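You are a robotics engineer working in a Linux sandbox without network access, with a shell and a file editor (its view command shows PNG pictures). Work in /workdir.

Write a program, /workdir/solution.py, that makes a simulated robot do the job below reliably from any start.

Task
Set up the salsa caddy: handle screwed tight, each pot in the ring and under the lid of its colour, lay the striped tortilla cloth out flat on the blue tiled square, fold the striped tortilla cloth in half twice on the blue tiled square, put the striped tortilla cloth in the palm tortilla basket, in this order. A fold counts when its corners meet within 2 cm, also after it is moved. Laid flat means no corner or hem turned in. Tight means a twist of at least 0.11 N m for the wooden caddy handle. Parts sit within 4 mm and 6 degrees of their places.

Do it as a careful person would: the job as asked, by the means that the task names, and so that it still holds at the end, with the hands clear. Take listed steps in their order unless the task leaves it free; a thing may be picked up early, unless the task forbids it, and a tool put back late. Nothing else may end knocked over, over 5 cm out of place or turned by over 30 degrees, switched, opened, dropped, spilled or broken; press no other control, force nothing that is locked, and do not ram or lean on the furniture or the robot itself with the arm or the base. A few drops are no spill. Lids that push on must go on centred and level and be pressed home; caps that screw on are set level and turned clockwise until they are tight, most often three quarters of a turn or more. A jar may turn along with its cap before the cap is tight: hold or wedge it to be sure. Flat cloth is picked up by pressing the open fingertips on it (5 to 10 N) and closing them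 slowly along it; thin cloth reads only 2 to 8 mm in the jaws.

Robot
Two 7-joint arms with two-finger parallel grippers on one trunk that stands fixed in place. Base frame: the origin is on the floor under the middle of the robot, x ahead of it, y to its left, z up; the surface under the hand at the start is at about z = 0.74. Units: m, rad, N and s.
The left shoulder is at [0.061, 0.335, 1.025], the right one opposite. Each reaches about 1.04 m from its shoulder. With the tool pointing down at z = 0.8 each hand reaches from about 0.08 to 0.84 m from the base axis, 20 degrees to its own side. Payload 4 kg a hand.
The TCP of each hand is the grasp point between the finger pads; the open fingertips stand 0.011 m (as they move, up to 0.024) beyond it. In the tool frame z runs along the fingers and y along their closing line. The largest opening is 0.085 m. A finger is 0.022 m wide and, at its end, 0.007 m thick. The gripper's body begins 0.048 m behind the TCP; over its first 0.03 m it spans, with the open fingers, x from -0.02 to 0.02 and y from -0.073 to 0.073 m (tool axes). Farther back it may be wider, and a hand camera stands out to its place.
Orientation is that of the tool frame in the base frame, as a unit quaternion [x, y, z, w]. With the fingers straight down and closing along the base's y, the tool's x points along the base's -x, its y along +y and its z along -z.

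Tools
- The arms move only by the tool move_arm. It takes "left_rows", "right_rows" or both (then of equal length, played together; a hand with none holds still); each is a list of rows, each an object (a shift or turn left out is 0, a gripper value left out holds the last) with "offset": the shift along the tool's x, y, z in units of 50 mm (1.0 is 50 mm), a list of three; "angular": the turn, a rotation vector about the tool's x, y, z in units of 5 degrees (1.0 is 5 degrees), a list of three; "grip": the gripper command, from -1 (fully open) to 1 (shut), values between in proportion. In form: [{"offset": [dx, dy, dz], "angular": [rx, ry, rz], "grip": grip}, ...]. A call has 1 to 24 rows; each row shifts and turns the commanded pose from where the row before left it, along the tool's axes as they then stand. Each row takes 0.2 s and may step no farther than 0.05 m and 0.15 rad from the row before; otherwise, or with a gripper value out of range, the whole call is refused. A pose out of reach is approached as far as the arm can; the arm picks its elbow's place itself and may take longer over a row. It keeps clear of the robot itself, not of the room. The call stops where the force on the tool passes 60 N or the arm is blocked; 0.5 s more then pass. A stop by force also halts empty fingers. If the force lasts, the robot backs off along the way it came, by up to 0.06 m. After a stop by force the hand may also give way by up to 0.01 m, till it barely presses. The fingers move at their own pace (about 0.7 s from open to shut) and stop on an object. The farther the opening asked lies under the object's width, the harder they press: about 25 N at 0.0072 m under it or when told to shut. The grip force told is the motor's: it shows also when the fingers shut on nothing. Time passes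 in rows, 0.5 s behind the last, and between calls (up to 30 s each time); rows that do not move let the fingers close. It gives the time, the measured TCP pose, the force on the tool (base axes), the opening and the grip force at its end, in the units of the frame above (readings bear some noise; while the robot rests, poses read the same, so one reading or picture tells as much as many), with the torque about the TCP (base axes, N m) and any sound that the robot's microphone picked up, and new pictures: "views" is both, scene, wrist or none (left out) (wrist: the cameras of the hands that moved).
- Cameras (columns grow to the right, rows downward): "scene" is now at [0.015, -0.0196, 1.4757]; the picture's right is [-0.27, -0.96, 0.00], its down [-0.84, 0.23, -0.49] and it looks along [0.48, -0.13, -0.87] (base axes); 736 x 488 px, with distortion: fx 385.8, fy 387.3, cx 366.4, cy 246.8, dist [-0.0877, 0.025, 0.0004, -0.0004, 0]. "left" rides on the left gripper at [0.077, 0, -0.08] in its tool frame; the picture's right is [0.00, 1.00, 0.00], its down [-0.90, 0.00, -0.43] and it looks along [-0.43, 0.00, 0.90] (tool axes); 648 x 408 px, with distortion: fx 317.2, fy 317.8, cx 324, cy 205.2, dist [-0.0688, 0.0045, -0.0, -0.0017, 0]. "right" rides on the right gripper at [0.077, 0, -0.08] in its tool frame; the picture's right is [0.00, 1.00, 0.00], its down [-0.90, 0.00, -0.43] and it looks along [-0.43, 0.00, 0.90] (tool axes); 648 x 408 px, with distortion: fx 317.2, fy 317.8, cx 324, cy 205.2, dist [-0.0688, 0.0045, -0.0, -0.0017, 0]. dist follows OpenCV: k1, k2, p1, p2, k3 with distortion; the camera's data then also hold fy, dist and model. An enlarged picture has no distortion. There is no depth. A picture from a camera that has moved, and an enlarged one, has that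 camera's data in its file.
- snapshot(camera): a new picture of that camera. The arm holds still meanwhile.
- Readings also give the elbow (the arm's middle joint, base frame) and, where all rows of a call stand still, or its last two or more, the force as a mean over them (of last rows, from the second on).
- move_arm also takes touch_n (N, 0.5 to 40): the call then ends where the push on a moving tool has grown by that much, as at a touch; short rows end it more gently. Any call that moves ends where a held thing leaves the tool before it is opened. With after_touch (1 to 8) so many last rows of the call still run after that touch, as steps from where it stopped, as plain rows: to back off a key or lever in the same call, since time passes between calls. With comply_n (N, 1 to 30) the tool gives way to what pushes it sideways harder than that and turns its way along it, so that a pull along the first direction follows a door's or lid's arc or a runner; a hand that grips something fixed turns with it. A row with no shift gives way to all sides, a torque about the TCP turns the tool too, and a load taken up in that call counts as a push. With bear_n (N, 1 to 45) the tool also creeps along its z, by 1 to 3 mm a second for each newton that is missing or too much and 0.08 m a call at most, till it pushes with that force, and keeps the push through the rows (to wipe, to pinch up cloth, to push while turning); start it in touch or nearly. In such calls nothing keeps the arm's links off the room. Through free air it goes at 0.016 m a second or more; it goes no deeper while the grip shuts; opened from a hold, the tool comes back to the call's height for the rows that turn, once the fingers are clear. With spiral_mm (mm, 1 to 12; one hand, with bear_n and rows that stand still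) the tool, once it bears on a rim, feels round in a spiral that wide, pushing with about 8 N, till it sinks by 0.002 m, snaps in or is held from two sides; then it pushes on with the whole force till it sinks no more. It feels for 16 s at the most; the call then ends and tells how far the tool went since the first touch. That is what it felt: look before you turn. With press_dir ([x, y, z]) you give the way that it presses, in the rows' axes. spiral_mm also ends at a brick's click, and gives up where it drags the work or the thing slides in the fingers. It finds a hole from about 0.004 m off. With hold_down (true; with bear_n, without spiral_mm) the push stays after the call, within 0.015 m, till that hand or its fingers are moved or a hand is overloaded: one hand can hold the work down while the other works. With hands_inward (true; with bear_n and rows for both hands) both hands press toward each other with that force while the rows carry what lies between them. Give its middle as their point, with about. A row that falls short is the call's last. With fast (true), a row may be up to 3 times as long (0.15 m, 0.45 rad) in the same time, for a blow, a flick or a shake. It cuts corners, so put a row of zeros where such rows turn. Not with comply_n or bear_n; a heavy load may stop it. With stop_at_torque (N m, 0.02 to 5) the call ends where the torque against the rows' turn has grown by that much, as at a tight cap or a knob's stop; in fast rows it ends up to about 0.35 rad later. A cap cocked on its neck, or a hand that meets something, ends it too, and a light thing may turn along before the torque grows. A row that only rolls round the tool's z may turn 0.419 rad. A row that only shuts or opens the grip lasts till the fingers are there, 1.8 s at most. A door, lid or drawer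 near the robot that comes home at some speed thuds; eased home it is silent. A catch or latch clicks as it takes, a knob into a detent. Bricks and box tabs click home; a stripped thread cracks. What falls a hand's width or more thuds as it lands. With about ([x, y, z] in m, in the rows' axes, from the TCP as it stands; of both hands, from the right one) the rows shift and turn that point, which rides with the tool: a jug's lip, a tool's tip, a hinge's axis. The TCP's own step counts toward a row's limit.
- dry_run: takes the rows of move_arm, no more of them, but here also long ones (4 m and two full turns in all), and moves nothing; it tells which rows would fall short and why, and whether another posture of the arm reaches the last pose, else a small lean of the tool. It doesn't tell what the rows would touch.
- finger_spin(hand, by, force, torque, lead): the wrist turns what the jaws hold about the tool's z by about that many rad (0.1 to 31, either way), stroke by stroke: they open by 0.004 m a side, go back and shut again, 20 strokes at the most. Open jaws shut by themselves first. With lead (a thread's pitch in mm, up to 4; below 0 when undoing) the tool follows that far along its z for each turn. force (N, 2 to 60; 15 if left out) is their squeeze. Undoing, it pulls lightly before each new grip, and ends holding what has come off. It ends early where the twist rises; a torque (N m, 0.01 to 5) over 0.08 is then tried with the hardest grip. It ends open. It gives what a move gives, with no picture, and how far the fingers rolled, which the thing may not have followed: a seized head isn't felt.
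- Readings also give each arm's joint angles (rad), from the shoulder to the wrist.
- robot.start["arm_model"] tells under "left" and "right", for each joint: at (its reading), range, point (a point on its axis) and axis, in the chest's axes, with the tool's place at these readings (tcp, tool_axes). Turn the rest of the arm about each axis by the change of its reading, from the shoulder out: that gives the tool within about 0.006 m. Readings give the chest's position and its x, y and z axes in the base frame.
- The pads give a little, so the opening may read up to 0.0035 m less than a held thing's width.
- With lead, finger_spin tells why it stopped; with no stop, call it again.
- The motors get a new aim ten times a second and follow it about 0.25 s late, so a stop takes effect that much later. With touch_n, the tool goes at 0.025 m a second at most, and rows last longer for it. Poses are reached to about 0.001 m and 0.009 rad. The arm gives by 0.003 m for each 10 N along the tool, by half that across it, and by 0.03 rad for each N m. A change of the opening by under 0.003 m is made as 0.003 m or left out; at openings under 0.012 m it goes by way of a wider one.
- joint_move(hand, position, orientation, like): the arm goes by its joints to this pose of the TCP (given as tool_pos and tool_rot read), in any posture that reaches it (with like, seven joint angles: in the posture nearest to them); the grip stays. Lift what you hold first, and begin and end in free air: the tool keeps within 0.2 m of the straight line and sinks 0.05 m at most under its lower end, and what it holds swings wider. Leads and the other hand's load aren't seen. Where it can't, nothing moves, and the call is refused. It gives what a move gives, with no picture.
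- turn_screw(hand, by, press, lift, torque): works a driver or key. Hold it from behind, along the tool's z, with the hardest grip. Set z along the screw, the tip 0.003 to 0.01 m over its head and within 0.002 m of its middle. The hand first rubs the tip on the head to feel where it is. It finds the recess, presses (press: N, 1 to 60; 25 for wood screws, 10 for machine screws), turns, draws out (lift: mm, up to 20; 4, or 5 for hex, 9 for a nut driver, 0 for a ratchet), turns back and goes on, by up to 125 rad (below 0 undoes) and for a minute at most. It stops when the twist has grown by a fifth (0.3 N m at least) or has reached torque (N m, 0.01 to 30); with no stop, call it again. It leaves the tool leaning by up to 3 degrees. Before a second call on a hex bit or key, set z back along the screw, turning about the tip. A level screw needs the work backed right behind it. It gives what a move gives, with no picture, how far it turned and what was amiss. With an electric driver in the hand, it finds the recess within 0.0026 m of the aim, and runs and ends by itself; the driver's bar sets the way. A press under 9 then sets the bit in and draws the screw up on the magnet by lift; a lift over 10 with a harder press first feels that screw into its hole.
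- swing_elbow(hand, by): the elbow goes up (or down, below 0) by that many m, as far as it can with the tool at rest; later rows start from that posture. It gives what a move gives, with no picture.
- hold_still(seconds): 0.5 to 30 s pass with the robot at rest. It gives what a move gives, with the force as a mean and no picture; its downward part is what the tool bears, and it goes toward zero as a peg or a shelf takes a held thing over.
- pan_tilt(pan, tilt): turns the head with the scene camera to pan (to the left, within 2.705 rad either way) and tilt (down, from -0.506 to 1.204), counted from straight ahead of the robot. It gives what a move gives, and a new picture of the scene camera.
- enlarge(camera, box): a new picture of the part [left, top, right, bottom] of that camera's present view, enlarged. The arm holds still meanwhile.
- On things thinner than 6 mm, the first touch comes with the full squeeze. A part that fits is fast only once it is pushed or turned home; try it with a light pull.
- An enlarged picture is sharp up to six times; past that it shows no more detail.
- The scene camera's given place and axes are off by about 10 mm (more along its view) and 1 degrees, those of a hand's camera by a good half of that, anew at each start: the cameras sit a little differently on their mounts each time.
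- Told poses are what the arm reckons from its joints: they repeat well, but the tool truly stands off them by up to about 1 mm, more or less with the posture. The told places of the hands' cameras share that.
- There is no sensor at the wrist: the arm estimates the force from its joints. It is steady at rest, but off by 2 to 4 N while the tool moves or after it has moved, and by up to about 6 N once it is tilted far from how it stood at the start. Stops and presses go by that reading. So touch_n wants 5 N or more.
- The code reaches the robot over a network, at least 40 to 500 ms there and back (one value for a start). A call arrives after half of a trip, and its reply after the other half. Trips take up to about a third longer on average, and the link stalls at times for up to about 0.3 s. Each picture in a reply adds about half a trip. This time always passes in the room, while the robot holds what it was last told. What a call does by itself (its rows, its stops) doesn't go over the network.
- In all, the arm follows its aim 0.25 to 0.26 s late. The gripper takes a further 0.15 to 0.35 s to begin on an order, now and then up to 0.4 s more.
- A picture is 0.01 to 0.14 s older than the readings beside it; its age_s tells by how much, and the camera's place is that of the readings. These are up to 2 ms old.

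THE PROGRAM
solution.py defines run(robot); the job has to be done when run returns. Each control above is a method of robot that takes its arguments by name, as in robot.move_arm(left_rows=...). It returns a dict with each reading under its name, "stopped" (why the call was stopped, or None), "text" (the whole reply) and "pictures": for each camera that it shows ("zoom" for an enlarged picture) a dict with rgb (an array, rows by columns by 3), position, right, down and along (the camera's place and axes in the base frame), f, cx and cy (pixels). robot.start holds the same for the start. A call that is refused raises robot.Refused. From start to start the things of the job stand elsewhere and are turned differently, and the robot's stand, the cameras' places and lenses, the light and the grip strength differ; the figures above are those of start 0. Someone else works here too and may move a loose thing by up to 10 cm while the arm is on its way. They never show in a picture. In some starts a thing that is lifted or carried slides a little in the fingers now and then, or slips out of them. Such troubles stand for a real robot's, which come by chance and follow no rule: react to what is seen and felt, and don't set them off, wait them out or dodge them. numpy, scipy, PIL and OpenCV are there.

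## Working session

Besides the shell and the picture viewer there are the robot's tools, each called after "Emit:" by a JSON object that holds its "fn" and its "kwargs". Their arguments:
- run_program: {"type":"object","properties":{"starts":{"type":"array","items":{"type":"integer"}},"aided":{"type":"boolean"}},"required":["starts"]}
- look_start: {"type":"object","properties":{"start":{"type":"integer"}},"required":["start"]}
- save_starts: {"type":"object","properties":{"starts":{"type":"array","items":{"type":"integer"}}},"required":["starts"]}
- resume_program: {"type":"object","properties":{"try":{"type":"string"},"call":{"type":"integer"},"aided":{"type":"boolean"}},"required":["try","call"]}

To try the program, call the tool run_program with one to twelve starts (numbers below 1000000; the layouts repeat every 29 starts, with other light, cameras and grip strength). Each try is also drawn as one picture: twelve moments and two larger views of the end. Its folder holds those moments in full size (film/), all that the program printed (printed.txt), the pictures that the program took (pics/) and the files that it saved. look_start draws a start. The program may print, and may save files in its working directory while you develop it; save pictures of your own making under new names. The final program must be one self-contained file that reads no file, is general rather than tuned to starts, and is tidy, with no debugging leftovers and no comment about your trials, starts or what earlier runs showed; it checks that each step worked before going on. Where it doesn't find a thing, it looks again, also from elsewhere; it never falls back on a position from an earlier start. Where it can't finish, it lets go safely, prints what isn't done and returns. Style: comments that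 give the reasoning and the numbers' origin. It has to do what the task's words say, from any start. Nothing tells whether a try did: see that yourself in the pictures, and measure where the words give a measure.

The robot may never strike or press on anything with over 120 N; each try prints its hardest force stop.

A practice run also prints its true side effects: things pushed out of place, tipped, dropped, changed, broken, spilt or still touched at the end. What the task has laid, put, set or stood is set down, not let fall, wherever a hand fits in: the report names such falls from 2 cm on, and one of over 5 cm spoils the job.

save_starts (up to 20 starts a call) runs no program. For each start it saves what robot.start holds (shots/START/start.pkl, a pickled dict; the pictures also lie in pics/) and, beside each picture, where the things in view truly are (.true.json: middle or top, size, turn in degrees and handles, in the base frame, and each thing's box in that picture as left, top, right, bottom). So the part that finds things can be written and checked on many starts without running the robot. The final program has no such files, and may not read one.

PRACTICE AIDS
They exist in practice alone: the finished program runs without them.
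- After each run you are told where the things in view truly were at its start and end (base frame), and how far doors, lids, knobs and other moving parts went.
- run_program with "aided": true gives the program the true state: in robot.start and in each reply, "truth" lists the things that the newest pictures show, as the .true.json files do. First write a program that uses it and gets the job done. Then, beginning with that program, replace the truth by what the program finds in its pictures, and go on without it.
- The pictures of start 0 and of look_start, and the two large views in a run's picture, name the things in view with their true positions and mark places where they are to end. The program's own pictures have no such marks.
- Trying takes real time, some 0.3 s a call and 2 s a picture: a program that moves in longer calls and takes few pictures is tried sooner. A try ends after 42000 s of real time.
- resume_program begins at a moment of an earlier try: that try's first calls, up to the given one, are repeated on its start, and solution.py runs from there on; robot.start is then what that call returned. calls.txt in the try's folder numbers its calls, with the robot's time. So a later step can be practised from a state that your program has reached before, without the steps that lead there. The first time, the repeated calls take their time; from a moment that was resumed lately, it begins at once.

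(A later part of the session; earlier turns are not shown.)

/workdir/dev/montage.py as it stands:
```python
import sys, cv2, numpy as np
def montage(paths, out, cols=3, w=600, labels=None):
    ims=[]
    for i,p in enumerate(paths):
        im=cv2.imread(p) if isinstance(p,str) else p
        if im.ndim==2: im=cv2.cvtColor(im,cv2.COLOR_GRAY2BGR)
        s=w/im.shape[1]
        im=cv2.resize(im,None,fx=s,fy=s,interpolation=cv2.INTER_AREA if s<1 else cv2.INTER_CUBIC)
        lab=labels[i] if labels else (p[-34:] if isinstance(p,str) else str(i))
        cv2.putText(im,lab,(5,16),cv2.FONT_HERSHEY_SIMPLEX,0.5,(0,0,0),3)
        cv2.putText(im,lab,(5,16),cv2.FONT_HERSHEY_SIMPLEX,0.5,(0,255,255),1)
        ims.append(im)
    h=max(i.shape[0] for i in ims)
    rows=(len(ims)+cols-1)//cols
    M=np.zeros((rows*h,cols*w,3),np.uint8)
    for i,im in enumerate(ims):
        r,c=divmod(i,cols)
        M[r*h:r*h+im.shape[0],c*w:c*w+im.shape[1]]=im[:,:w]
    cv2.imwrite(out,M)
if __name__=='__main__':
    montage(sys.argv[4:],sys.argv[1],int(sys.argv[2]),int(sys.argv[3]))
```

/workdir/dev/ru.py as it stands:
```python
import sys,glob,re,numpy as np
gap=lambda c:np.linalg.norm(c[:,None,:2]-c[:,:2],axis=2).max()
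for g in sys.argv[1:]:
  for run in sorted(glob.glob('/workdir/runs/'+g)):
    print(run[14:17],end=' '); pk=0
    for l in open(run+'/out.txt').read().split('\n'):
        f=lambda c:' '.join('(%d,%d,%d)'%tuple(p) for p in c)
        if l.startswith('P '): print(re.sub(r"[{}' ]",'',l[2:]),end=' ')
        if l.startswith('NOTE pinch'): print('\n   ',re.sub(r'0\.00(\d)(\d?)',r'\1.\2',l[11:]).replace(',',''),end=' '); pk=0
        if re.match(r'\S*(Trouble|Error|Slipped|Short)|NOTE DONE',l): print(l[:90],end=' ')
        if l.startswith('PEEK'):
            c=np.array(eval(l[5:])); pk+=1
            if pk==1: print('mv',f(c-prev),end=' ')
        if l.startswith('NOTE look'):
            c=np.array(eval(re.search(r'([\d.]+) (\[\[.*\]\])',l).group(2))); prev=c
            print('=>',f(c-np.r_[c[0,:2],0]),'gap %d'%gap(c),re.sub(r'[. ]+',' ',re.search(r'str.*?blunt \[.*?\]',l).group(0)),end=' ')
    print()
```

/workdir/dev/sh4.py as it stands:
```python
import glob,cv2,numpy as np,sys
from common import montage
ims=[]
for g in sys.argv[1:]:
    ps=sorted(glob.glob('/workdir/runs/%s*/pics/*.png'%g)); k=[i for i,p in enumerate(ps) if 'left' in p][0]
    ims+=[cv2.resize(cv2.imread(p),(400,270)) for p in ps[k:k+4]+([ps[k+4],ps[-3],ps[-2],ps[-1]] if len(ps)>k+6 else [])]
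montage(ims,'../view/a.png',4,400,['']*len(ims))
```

```bash
cd /workdir/dev; python3 ru.py '118*'; python3 sh4.py 118
```

```text
118 il:28 => (0,0,1) (-278,-104,1) (-279,-105,6) (-2,-1,2) gap 298 str 0 93 sides [295 145 289 146 ] blunt [5 5 2 3 ] 
    [3.7 2.4] [14.3 15.8] mv (-18,-3,0) (15,2,0) (15,2,0) (-18,-3,0) => (0,0,2) (0,-1,3) (1,3,10) (1,-1,1) gap 4 str 0 92 sides [150 156 151 144 ] blunt [ 3 4 9 11 ] 
    [2.4] [45.0] mv (-3,1,0) (-3,1,0) (-4,1,-1) (-2,0,0) => (0,0,6) (2,-2,9) (1,1,16) (2,-2,6) gap 3 str 0 96 sides [150 150 142 146 ] blunt [ 4 2 3 12 ] NOTE DONE 
```

View /workdir/view/a.png

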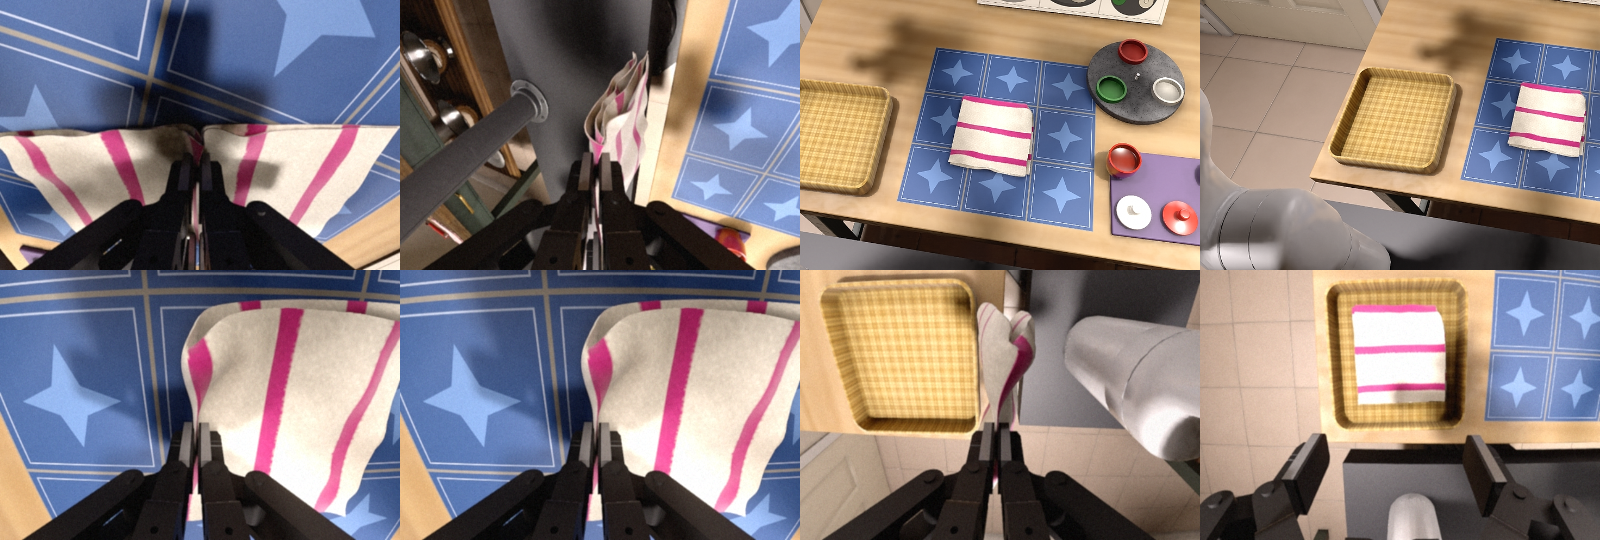

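```bash
cd /workdir/dev; cat src/40_caddy.py
```

```text
# ---------------------------------------------------------------- setting up the caddy

# For each kind of part: its width in the jaws, the opening to come down with, and the TCP's height
# over its foot. The pads then cover a pot's upright wall, a lid's knob and the handle's head.
GRASP = {"pot": (0.057, 0.072, 0.040), "lid": (0.016, 0.036, 0.040), "handle": (0.028, 0.05, 0.104)}
# How far over its seat a part may stop and yet have gone in. The handle's bore takes the stud from
# 1.2 mm off and sinks from 14 to 5 mm, where the thread begins; rims stop a pot at 12, a lid at 6 mm.
SUNK = {"handle": 0.009, "pot": 0.003, "lid": 0.003}
TIGHT = 0.16                # N m: the task's 0.11, and more than the reading's noise on top
BRIM_TILT = 0.19            # pots are filled to 5 mm under a brim of 25 mm radius
WRIST_LIMIT = 2.7           # of the last joint's 3.05 rad


def room_for_hand(angle):
    """How far from the mounted handle the tool's axis must stay, by the angle between its yaw and
    the way to the handle: first the hand's flat back faces it, then its knuckles, then its camera."""
    return np.interp(np.abs(wrap(angle)), [0.5, 1.2, np.pi], [0.062, 0.11, 0.14])


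class Caddy:
    """Builds the caddy with the right hand, on whose side all its parts lie."""

    hand = "right"

    def __init__(self, rig, square):
        self.rig, self.square = rig, square
        self.layout, self.lidded = None, set()
        self.held = None        # the part in the jaws, in the tool's frame
        self.brimful = set()    # pots that leaned so far that their contents stand at the brim

    def survey(self):
        """Look over the table right of the square; if that fails, again from higher and wider."""
        close = [(x, y, 0.33) for x, y in ((-0.08, -0.1), (-0.1, -0.3), (-0.08, -0.5), (0.12, -0.44), (0.03, -0.3),
                                           (0.12, -0.16))]
        wide = [(x, y, 0.42) for x, y in ((0.1, 0.0), (-0.1, 0.0), (-0.05, -0.2), (-0.12, -0.4), (-0.05, -0.6),
                                          (0.14, -0.55), (0.16, -0.38), (0.14, -0.22))]
        for stations in (close, wide):
            self.rig.unwind(self.hand)
            views = [self.rig.look_from(self.hand, self.square.world((x, y)), height) for x, y, height in stations]
            try:
                self.layout = Layout(views, Chart(self.square, (-0.26, 0.34), (-0.68, 0.12), 0.0025), self.lidded)
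                return self.layout
            except Trouble:
                if stations is wide:
                    raise

    def look_closer(self, part):
        """Fit a leaning or badly seen part again, from three sides of its own axis."""
        rim, views = part.rim, []
        self.rig.unwind(self.hand)
        for side in OUTWARD[::20]:
            way = unit(part.axis * [0.6, 0.6, 1] + [*0.25 * side, 0])
            x, y, _ = rim + 0.26 * way / way[2]     # nearer than x = 0.29 the arm meets the trunk
            views.append(self.rig.look_from(self.hand, (max(x, 0.29), y), 0.31, lean=swing(UP, way) / 2))
        closer = fit_leaning(views, part.kind, part.colour, rim)
        note("closer", part, closer)
        if closer.support < 0.5:
            raise Trouble(f"the {part} was not made out")
        part.foot, part.axis = closer.foot, closer.axis

    def confirm(self, part):
        """Make sure by a new picture that nobody has moved the part since it was found."""
        again = fit_part([self.rig.snap(self.hand)], part, (0.005, 0.003, 0.002), (0.3, 0.3, *UPRIGHT[2:]))
        note("stands", part, again.support, dist(again.foot, part.foot))
        if again.support < 0.3 or dist(again.foot, part.foot) > 0.004:
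            raise Trouble(f"the {part} is no longer where it was seen")

    def confirm_base(self):
        """The same for the base, whose rings the hand hides: there must be stone just inside its
        edge and none just outside. That holds on 0.8 of it, or on under 0.45 if it is 25 mm off."""
        view = self.rig.snap(self.hand)
        grey = tint(cv2.GaussianBlur(view.rgb, (0, 0), 1.5), "grey")
        inner, outer = (view.project(above(self.layout.stud[:2] + (BASE_RADIUS + margin) * OUTWARD, PLATE))
                        for margin in (-0.006, 0.009))
        clear = view.shows(outer) & (outer[:, 1] < FINGER_OUTLINE[:, 1].min())
        borne_out = clear & (view.at_pixels(inner, grey) > view.at_pixels(outer, grey) + 0.1)
        note("base", borne_out.sum(), clear.sum())
        if borne_out.sum() <= 0.58 * clear.sum():
            raise Trouble("the base is no longer where it was seen")

    def grasp_yaw(self, part, wanted):
        """The yaw that keeps the fingers clearest of the part's neighbours and of the low side of a
        leaning pot, and the camera clear of the handle; among equally good ones, the nearest to
        the wrist turn that is wanted."""
        def merit(turn):
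            closing = toward(middle + turn + np.pi / 2)
            fingers = [part.at(0.03)[:2] + side * (GRASP[part.kind][1] / 2 + 0.008) * closing for side in (-1, 1)]
            room = [dist(finger, place) - radius for finger in fingers
                    for place, radius, top in self.layout.obstacles(part) if TABLE + top > part.at(0.015)[2]]
            to_handle = self.layout.stud - part.at(0.12)
            room.append(np.hypot(*to_handle[:2]) - room_for_hand(middle + turn - heading(to_handle)))
            return ((0 if part.kind == "handle" else min(min(room), 0.03)) - 0.002 * abs(turn - wanted)
                    - 0.03 * abs(closing @ part.axis[:2]) * (part.kind == "pot"))

        middle = np.pi + heading(part.foot - SHOULDER[self.hand])
        return middle + max(np.arange(-2.2, 2.21, 0.1), key=merit)

    def pick(self, part, wanted_turn=0.0):
        """Take a part along its own axis, and right it slowly, so that nothing slops over."""
        rig, hand = self.rig, self.hand
        width, opening, height = GRASP[part.kind]
        if part.kind != "handle" and (part.tilt > 0.1 or part.support < 0.7):
            self.look_closer(part)
        rig.unwind(hand)
        yaw = self.grasp_yaw(part, wanted_turn)
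        lean = swing(UP, part.axis) * (part.tilt > 0.1)     # less than 6 degrees is the fit's noise
        pos, rot = reaching(hand, part.at(height), yaw, lean)
        # Where the hand can't lean as the part does, it must yet come down with the part between its jaws.
        pos += rot[:, 1] * (rot[:, 1] @ (part.at(height - 0.015) - pos))
        near, back = pos - 0.045 * rot[:, 2], unit(part.axis - rot[:, 1] * (rot[:, 1] @ part.axis))
        rig.move(Leg({hand: reaching(hand, above(near, 0.2), yaw)}, opening=OPEN),
                 Leg({hand: within_reach(hand, near, rot)}))
        self.confirm(part)
        rig.move(Leg({hand: None}, opening=opening), Leg({hand: (pos + 0.02 * back, rot)}, 0.06))
        if rig.go(hand, (pos, rot), 0.025, touch_n=8):
            raise Trouble(f"the fingers met something on the way to the {part}")
        rig.move(Leg({hand: None}, opening=(opening, width), rows=3), Leg({hand: None}, opening=0))
        if abs(rig.opening(hand) - width) > 0.005:
            raise Trouble(f"the jaws read {rig.opening(hand):.3f} m, not the width of the {part}")
        # The pads centre and align the part along their closing line, the tool's y.
        axis = unit(rig.rot(hand).T @ turned(lean) @ UP * [1, 0, 1])
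        middle = rig.rot(hand).T @ (part.at(height) - rig.pos(hand)) * [1, 0, 1]
        self.held = Part(part.kind, part.colour, middle - height * axis, axis)
        rig.move(*(Leg({hand: self.holding_at(part.foot + lift * UP, yaw)}, 0.03) for lift in (0.009, 0.02)))
        if part.kind == "pot" and part.tilt > BRIM_TILT:
            self.brimful.add(part.colour)
            if part.colour == "white":      # stiff cream stays heaped till it is tipped 30 degrees back
                back, foot = turned(-0.56 * unit(lean)) @ UP, part.foot + 0.04 * UP
                rig.move(*(Leg({hand: self.holding_at(foot, yaw, axis)}, 0.04, rows=rows)
                           for axis, rows in ((UP, 1), (back, 1), (back, 20), (UP, 1))))

    def held_now(self):
        pos, rot, held = self.rig.pos(self.hand), self.rig.rot(self.hand), self.held
        return Part(held.kind, held.colour, pos + rot @ held.foot, rot @ held.axis)

    def holding_at(self, foot, yaw, axis=UP):
        """The pose that has the held part along an axis, with its foot at this point."""
        lean = swing(pointing_down(yaw) @ self.held.axis, axis)
        return within_reach(self.hand, foot, pointing_down(yaw, lean), self.held.foot)

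    def check_hold(self):
        if abs(self.rig.opening(self.hand) - GRASP[self.held.kind][0]) > 0.008:
            raise Trouble(f"the {self.held} slipped out of the fingers")

    def route(self, part, goal, yaw):
        """Poses that carry the held part to over `goal`: low, but clear of what it crosses,
        and round the mounted handle, which is taller than the fingers are long."""
        hand, stud, start = self.hand, self.layout.stud[:2], self.held_now().foot[:2]
        share = np.linspace(0, 1, 13)
        first = wrist_turn(hand, start, yaw_and_lean(self.rig.rot(hand))[0])
        turns = first + (wrist_turn(hand, goal, yaw) - first) * share
        yaws = turns + np.pi + np.linspace(*(heading(end[:2] - SHOULDER[hand][:2]) for end in (start, goal)), len(share))
        points = np.linspace(start, goal[:2], len(share))
        if part.kind != "handle":
            bearings = heading(start - stud) + wrap(heading(goal[:2] - stud) - heading(start - stud)) * share
            radii = np.maximum(np.linspace(dist(start, stud), dist(goal, stud), len(share)),
                               room_for_hand(yaws - bearings - np.pi) + 0.004)
            points[1:-1] = (stud + radii[:, None] * toward(bearings).T)[1:-1]
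        clear = 0.03 if part.kind == "handle" else 0.015        # the handle's head may slide 0.02 m in the jaws
        heights = [max([BOARD] + [top for place, radius, top in self.layout.obstacles(part)
                                  if dist(point, place) < radius + 0.055]) + clear for point in points]
        heights = ndimage.maximum_filter1d(heights, 3)
        heights = np.minimum(np.maximum.accumulate(heights), np.maximum.accumulate(heights[::-1])[::-1])
        return [self.holding_at(above(point, height), angle) for point, height, angle in zip(points, heights, yaws)]

    def follow(self, poses):
        speeds = 0.03 + 0.07 * np.sin(np.linspace(0, np.pi, len(poses)))      # no jolt at either end
        self.rig.move(*(Leg({self.hand: pose}, speed) for pose, speed in zip(poses, speeds)))

    def lower(self, foot, yaw):
        """Lower the held part till it touches; returns how far over `foot` its own foot stopped."""
        self.rig.go(self.hand, self.holding_at(foot - 0.006 * UP, yaw), 0.015, touch_n=6)
        return self.held_now().foot[2] - foot[2]

    def release(self, kind):
        self.rig.go(self.hand, opening=GRASP[kind][1])
        self.held = None
        pos, rot = self.rig.shifted(self.hand, 0.035 * UP)
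        self.rig.move(Leg({self.hand: within_reach(self.hand, pos, rot)}, 0.06),
                      Leg({self.hand: reaching(self.hand, above(pos, 0.2), yaw_and_lean(rot)[0])}, 0.15))

    def bring(self, part, goal, yaw):
        """Carry a part to `goal` and set it in. If that fails, as when it has slid in the fingers,
        put it back."""
        way = []
        try:
            self.pick(part, wrist_turn(self.hand, goal, yaw))
            way = self.route(part, goal, yaw)
            self.follow(way)
            self.check_hold()
            self.confirm_base()
            self.set_in(goal, yaw)
        except Trouble:
            if way and self.rig.opening(self.hand) > GRASP[part.kind][0] - 0.008:
                self.follow(way[::-1])
                self.lower(above(part.foot, 0), yaw_and_lean(way[0][1])[0])
            raise
        finally:
            self.release(part.kind)

    def cover_brimful(self, foot, yaw):
        """Like lower, for the lid of a brimful pot. Stiff cream squirts out under a lid that is
        pressed, so that one is only entered and left to settle. Thin salsa wells out round a plug
        that creeps in, so those are shut in one short stroke."""
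        if self.held.colour == "white":
            self.rig.move(*(Leg({self.hand: self.holding_at(foot + height * UP, yaw)}, speed, rows=rows)
                            for height, speed, rows in ((0.009, 0.01, 1), (0.002, 0.003, 1), (0.002, 0.003, 15))))
            return 0.0
        self.rig.go(self.hand, self.holding_at(foot - 0.0045 * UP, yaw), 0.125)
        return self.held_now().foot[2] - foot[2]

    def set_in(self, goal, yaw):
        """Set the held part in at the aim or, if it lands on an edge there, on circles round it."""
        kind = self.held.kind
        put = self.cover_brimful if kind == "lid" and self.held.colour in self.brimful else self.lower
        for offset in [(0, 0), *0.0018 * OUTWARD[::10], *0.0033 * OUTWARD[::5]][:None if kind == "handle" else 7]:
            aim = goal + [*offset, 0]
            if self.rig.go(self.hand, self.holding_at(aim + 0.018 * UP, yaw), 0.025, touch_n=8):
                raise Trouble(f"the {self.held} touched too early")
            gap = put(aim, yaw)
            note("seat", self.held, offset, gap)
            if gap < SUNK[kind]:
                return
            if gap > 0.017:     # no edge is that high
                raise Trouble(f"the {self.held} touched too early")
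            self.rig.go(self.hand, self.rig.shifted(self.hand, 0.013 * UP))
            self.check_hold()
        raise Trouble(f"the {self.held} did not go into its seat")

    def tighten(self):
        """Spin the handle down its five turns of 1.25 mm thread, and prove the twist."""
        rig, hand = self.rig, self.hand
        _, opening, height = GRASP["handle"]
        pos = self.layout.handle.at(height)
        yaw = np.pi + heading(pos - SHOULDER[hand])
        rig.unwind(hand)
        rig.move(Leg({hand: reaching(hand, above(pos, 0.2), yaw)}, opening=OPEN),
                 Leg({hand: reaching(hand, pos + 0.045 * UP, yaw)}))
        try:
            self.confirm_base()
            rig.go(hand, reaching(hand, pos, yaw), 0.06, opening)
            for _ in range(6):      # a call turns about 15 rad at most
                if rig.call("finger_spin", hand=hand, by=15, force=20, torque=0.16, lead=1.25)["stopped"]:
                    if any(self.twist(angle) > TIGHT for angle in (0.03, 0.06, 0.12)):
                        return self.make_room()
            raise Trouble("the handle did not get tight")
        finally:
            self.release("handle")

    def twist(self, angle):
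        """The torque with which the handle resists a small further turn. The reading drifts while
        the arm moves, so it is taken at rest, against the reading once the jaws have let go."""
        rig, hand = self.rig, self.hand
        rig.go(hand, opening=0)
        rig.go(hand, (rig.pos(hand), turned(-angle * UP) @ rig.rot(hand)), rows=4)
        twisting = rig.state[f"{hand}_moment"][2]
        rig.go(hand, opening=GRASP["handle"][1])
        note("twist", angle, twisting - rig.state[f"{hand}_moment"][2])
        return twisting - rig.state[f"{hand}_moment"][2]

    def make_room(self):
        """If the base crowds the square, or its far ring is beyond an upright hand's reach, lift it
        aside by its handle, by less than the 5 cm allowed."""
        rig, hand, layout = self.rig, self.hand, self.layout

        def lack(shift):
            crowding = self.square.local(layout.stud + shift)[1] + BASE_RADIUS + SQUARE / 2 + 0.03
            beyond = max(dist(ring + shift, SHOULDER[hand]) for ring in layout.rings.values()) - 0.705
            blocked = any(dist(layout.stud + shift, part.foot) < BASE_RADIUS + RIM + 0.01
                          for part in layout.loose.values())
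            return max(crowding, 0) + 2 * max(beyond, 0) + (0.1 + 10 * blocked) * np.linalg.norm(shift)

        shift = min((np.append(length * way, 0) for length in (0, 0.022, 0.033, 0.044) for way in OUTWARD), key=lack)
        if lack(0 * shift) - lack(shift) > 0.01:
            rig.go(hand, opening=0)
            rig.move(*(Leg({hand: rig.shifted(hand, step)}, 0.025) for step in (0.012 * UP, shift + 0.012 * UP, shift)))

    def mount_handle(self):
        if not self.survey().handle_on:
            stud = self.layout.stud
            self.bring(self.layout.handle, stud, np.pi + heading(stud - SHOULDER[self.hand]))
            if not self.survey().handle_on:
                raise Trouble("the handle does not stand on the stud")
        self.tighten()
        self.layout = None

    def order(self):
        """The colours in the order of work. Pots that lean on the board's edge come last, when the
        others are safely shut; among them the steepest, which is nearest to running over, is first."""
        layout = self.survey()
        tilts = {colour: layout.loose.get(("pot", colour), layout.tops[colour]).tilt for colour in COLOURS}
        return sorted(COLOURS, key=lambda colour: (tilts[colour] > BRIM_TILT, -tilts[colour]))

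    def place(self, kind, colour):
        """One pot or lid; the survey that checks it also serves the next part."""
        layout = self.layout or self.survey()
        try:
            if (kind, colour) in layout.loose:
                goal = above(layout.rings[colour], SEAT[kind])
                # The hand's flat back goes toward the handle, as far as the wrist's range allows.
                yaw = heading(layout.stud - goal)
                turn = wrist_turn(self.hand, goal, yaw)
                self.bring(layout.loose[kind, colour], goal, yaw - turn + np.clip(turn, -WRIST_LIMIT, WRIST_LIMIT))
                if kind == "lid":
                    self.lidded.add(colour)
                if (kind, colour) in self.survey().loose:
                    raise Trouble(f"the {colour} {kind} is not seen in its place")
        except Trouble:
            self.layout = None
            raise
```

```bash
cd /workdir/runs; for s in 211 227 260 213; do echo "== $s"; awk '/NOTE board/{exit} /^NOTE|^PRINT/{print NR": "substr($0,1,200)}' 105_start$s/out.txt | grep -v "NOTE layout" | head -40; done; ls 105_start211 | grep -v look; cat ../dev/cz.py ../dev/sp.py | head -60
```

```text
== 211
43: NOTE stands brown handle s0.61 t0/0 e[-0.4  0.8  0.9] 0.7333 0.0007
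51: NOTE base 35 40
54: NOTE seat brown handle (0, 0) 0.0058
73: NOTE base 37 42
80: NOTE twist 0.03 0.22
99: NOTE stands green pot s0.88 t2/0 e[-1.4 -0.7  0.2] 0.9167 0.0008
107: NOTE base 20 21
110: NOTE seat green pot (0, 0) 0.0004
128: NOTE stands green lid s0.78 t3/0 e[-1.5 -0.5  1. ] 0.643 0.002
136: NOTE base 22 23
139: NOTE seat green lid (0, 0) 0.0009
159: NOTE stands white pot s1.00 t0/0 e[-0.6  0.1  0.8] 1.0 0.0001
167: NOTE base 21 21
170: NOTE seat white pot (0, 0) 0.0008
193: NOTE closer white lid s1.00 t16/19 e[-0.3 -1.3  1.7] white lid s0.97 t17/19 e[-0.4 -1.2  1.4]
196: NOTE stands white lid s1.00 t17/19 e[-0.4 -1.2  1.4] 1.0 0.0004
205: NOTE base 24 24
208: NOTE seat white lid (0, 0) 0.0012
231: NOTE closer red pot s0.88 t13/15 e[-1.6 -0.2 -1. ] red pot s0.99 t14/15 e[-1.2 -0.8 -1.1]
234: NOTE stands red pot s0.88 t14/15 e[-1.2 -0.8 -1.1] 0.9667 0.0006
242: NOTE base 19 21
245: NOTE seat red pot (0, 0) -0.0006
264: NOTE stands red lid s1.00 t0/0 e[-0.3 -0.6  1.2] 1.0 0.0005
272: NOTE base 21 24
275: NOTE seat red lid (0, 0) 0.0004
292: NOTE act CADDY@657
== 227
43: NOTE stands brown handle s0.82 t0/0 e[ 0.7 -0.4  1.1] 0.9167 0.0007
51: NOTE base 34 40
54: NOTE seat brown handle (0, 0) 0.0061
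73: NOTE base 34 41
80: NOTE twist 0.03 0.17
99: NOTE stands white pot s0.84 t1/0 e[ 1.  -1.2  0.5] 0.7167 0.0016
106: NOTE base 19 21
109: NOTE seat white pot (0, 0) 0.0006
127: NOTE stands white lid s0.99 t2/0 e[ 1.2 -0.5  1.2] 1.0 0.0015
135: NOTE base 23 25
138: NOTE seat white lid (0, 0) 0.0011
162: NOTE closer green pot s0.65 t21/24 e[-7.2  1.2 -5.1] green pot s0.69 t15/24 e[ -6.9  -0.5 -13.5]
167: NOTE stands green pot s0.65 t15/24 e[ -6.9  -0.5 -13.5] 0.6557 0.0005
175: NOTE base 17 20
178: NOTE seat green pot (0, 0) -0.0058
210: PRINT place: the green pot was not seen
231: NOTE closer green pot s0.82 t32/37 e[ 0.3 -1.9 -1.4] green pot s0.69 t34/37 e[ 0.3 -1.6 -0.6]
234: NOTE stands green pot s0.82 t34/37 e[ 0.3 -1.6 -0.6] 0.6801 0.0011
238: PRINT place: stopped in row 4 (right hand): the force on the tool passed its limit at 62 N (the readings are from after the stop); the commanded pose is now the measured one
255: NOTE stands green lid s0.85 t3/0 e[ 0.3 -0.9 -1.3] 1.0 0.0004
263: NOTE base 23 26
266: NOTE seat green lid (0, 0) -0.0018
289: NOTE closer red pot s0.97 t14/14 e[ 0.5 -0.5 -0.3] red pot s1.00 t13/14 e[ 0.5 -0.7 -0. ]
292: NOTE stands red pot s0.97 t13/14 e[ 0.5 -0.7 -0. ] 0.9463 0.0003
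300: NOTE base 19 21
303: NOTE seat red pot (0, 0) 0.0
321: NOTE stands red lid s0.92 t2/0 e[-25.2  47.5   1. ] 0.0067 0.0001
324: PRINT place: the red lid is no longer where it was seen
341: NOTE stands red lid s0.95 t3/0 e[1.3 0.1 1. ] 0.955 0.0001
349: NOTE base 22 24
352: NOTE seat red lid (0, 0) 0.0009
369: NOTE act CADDY@769
== 260
43: NOTE stands brown handle s0.62 t0/0 e[ 0.8  0.8 -0.3] 0.95 0.0012
51: NOTE base 36 43
54: NOTE seat brown handle (0, 0) 0.0138
58: NOTE seat brown handle [0.0018 0.    ] 0.0139
62: NOTE seat brown handle [0.0009 0.0016] 0.0046
81: NOTE base 36 43
88: NOTE twist 0.03 0.15
92: NOTE twist 0.06 0.2
110: NOTE stands green pot s0.92 t1/0 e[ 0.4  0.4 -1.6] 0.9823 0.0007
117: NOTE base 20 21
120: NOTE seat green pot (0, 0) -0.0012
139: NOTE stands green lid s0.97 t2/0 e[-0.4 -0.1 -1.1] 1.0 0.001
147: NOTE base 24 25
150: NOTE seat green lid (0, 0) -0.0008
169: NOTE stands red pot s0.99 t0/0 e[ 0.3  0.1 -0.8] 0.8815 0.0006
177: NOTE base 18 21
180: NOTE seat red pot (0, 0) -0.0004
198: NOTE stands red lid s1.00 t0/0 e[ 1.2 -0.1 -0.3] 1.0 0.0006
207: NOTE base 22 25
210: NOTE seat red lid (0, 0) 0.0005
233: NOTE closer white pot s0.98 t16/16 e[ 0.2  0.3 -1.8] white pot s0.96 t15/16 e[ 0.8 -0.2 -0. ]
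236: NOTE stands white pot s0.98 t15/16 e[ 0.8 -0.2 -0. ] 0.7058 0.0009
247: NOTE base 20 21
250: NOTE seat white pot (0, 0) 0.0009
270: NOTE stands white lid s0.79 t3/0 e[ 1.3 -1.5  2.1] 0.9833 0.0007
278: NOTE base 25 25
282: NOTE seat white lid (0, 0) 0.0
299: NOTE act CADDY@610
== 213
44: NOTE stands brown handle s0.86 t0/0 e[ 0.4 -0.5  0.1] 0.9833 0.0004
52: NOTE base 35 41
55: NOTE seat brown handle (0, 0) 0.0052
74: NOTE base 36 41
81: NOTE twist 0.03 0.17
102: NOTE stands green pot s0.95 t1/0 e[ 0.3 -0.1 -0.9] 0.9667 0.0008
109: NOTE base 19 20
112: NOTE seat green pot (0, 0) -0.0007
132: NOTE stands green lid s0.99 t1/0 e[-1.3 -0.3 -0.7] 0.7217 0.0017
140: NOTE base 23 24
143: NOTE seat green lid (0, 0) 0.0029
162: NOTE stands white pot s0.87 t0/0 e[ 0.  -0.2 -0.3] 0.7737 0.0006
170: NOTE base 20 20
173: NOTE seat white pot (0, 0) -0.0004
196: NOTE closer white lid s0.99 t20/21 e[ 0.2 -0.2  0. ] white lid s1.00 t20/21 e[0.1 0.1 0.8]
199: NOTE stands white lid s0.99 t20/21 e[0.1 0.1 0.8] 1.0 0.0002
208: NOTE base 24 24
211: NOTE seat white lid (0, 0) 0.0024
230: NOTE stands red pot s0.96 t1/0 e[-0.2 -0.1 -0.9] 1.0 0.0011
237: NOTE base 18 20
240: NOTE seat red pot (0, 0) -0.001
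259: NOTE stands red lid s1.00 t2/0 e[ 0.8 -0.1  0.4] 1.0 0.0004
267: NOTE base 22 24
270: NOTE seat red lid (0, 0) 0.0005
287: NOTE act CADDY@656
cal.pkl
calls.txt
film
film.png
log.pkl
out.txt
pics
printed.txt
solution.py
"""cz.py run:start NAME n,n,..: crops of pictures round a thing"""
import sys,glob,json,pickle,cv2,numpy as np
from montage import montage
ims=[];L=[]
args=sys.argv[1:]
while args:
    r,name,ns=args[:3]; args=args[3:]
    run=glob.glob('/workdir/runs/'+r.replace(':','_start'))[0]
    D={};T={}
    with open(run+'/log.pkl','rb') as f:
        try:
            while 1:
                n,nm,x=pickle.load(f)
                for t in x.get('truth') or []: T[t['name']]=t
                D[n]=dict(T)
        except EOFError: pass
    for n in map(int,ns.split(',')):
        S=[int(l.split()[0][1:]) for l in open(run+'/out.txt') if 'snapshot right' in l]; P=sorted(glob.glob(run+'/pics/*_right.png'),key=lambda p:int(p.split('/')[-1].split('_')[0]))[1:]
        p=P[S.index(n)]; j=json.load(open(p[:-3]+'json')); j=j.get('camera',j) if isinstance(j.get('camera'),dict) else j
        t=[v for k,v in D[n].items() if name.replace('_',' ') in k][0]
        d=np.array(t['centre'])+[0,0,.01]-j['position']; z=d@j['along']; u=j['cx']+j['f']*(d@j['right'])/z; v=j['cy']+j['f']*(d@j['down'])/z
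        h=.055*j['f']/z
        im=cv2.imread(p); M=np.array([[200/h,0,200-u*200/h],[0,200/h,200-v*200/h]])
        ims.append(cv2.warpAffine(im,M,(400,400),flags=cv2.INTER_CUBIC)); L.append(f"{r} {n} t{t['tilt']}")
montage(ims,'../view/a.png',5,320,L)
"""span and shear between pinch and hang for carry_doubled steps"""
import sys,glob,re,pickle,numpy as np
from scipy.spatial.transform import Rotation as R
gap=lambda c:np.linalg.norm(c[:,None,:2]-c[:,:2],axis=2).max()
kind=sys.argv[1]
def tip(r,h):
    M=R.from_quat(r[h+'_tool_rot']).as_matrix(); return np.array(r[h+'_tool_pos'])+0.02*M[:,2],M
for g in sys.argv[2:]:
  for run in sorted(glob.glob('/workdir/runs/'+g)):
    try: L=open(run+'/out.txt').read().split('\n')
    except: continue
    D={}
    try:
      with open(run+'/log.pkl','rb') as f:
        while 1:
            n,name,r=pickle.load(f); D[n]=r
    except Exception: pass
    prev=None;b=None;last=None;l2=None
    for l in L:
        m=re.match(r'  #(\d+) move_arm',l)
        if m: l2,last=last,int(m.group(1))
        if l.startswith('NOTE pinch'): a=last;a0=l2
        if l.startswith('NOTE lifted'): b=last
        if l.startswith('NOTE look'):
            m=re.search(r'([\d.]+) (\[\[.*\]\])',l)
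            if not m: continue
            c=np.array(eval(m.group(2))); o=float(m.group(1))
            if prev is not None and b:
                k='3' if prev[:,1].mean()<200 and c[:,1].mean()>220 and gap(prev)<45 and c[:,0].mean()<40 else '2' if .47<po<.54 and o<.33 and np.sort(np.linalg.norm(prev[:,None]-prev,axis=2).ravel())[7]<30 else '0'
                if k==kind:
                    (p0,_),(q0,_)=tip(D[a0],'left'),tip(D[a0],'right')
                    (p,Mp),(q,Mq)=tip(D[a],'left'),tip(D[a],'right'); (P,MP),(Q,MQ)=tip(D[b],'left'),tip(D[b],'right')
                    lean=lambda M,u:np.degrees(np.arcsin(M[:,2]@(u/np.linalg.norm(u))))
                    print(run[14:].replace('_start',':'),'%3d ->%3d'%(gap(prev),gap(c)),'span %.0f %+.1f %+.1f'%(1e3*np.linalg.norm(p0-q0),1e3*(np.linalg.norm(p-q)-np.linalg.norm(p0-q0)),1e3*(np.linalg.norm(P-Q)-np.linalg.norm(p0-q0))),'dz %+.1f %+.1f'%(1e3*(p-q)[2],1e3*(P-Q)[2]),'lean %+.0f %+.0f -> %+.0f %+.0f'%(lean(Mp,p-q),lean(Mq,p-q),lean(MP,P-Q),lean(MQ,P-Q)),'t %.1f'%(D[a]['clock']-D[a0]['clock']),'dx %.1f %.1f'%(1e3*np.linalg.norm((p-p0)[:2]),1e3*np.linalg.norm((q-q0)[:2])),*['%.1f/%.0f'%(1e3*D[i][h+'_opening'],D[i][h+'_finger_force']) for i in (a,b) for h in ('left','right')])
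            prev=c;po=o;b=None
```

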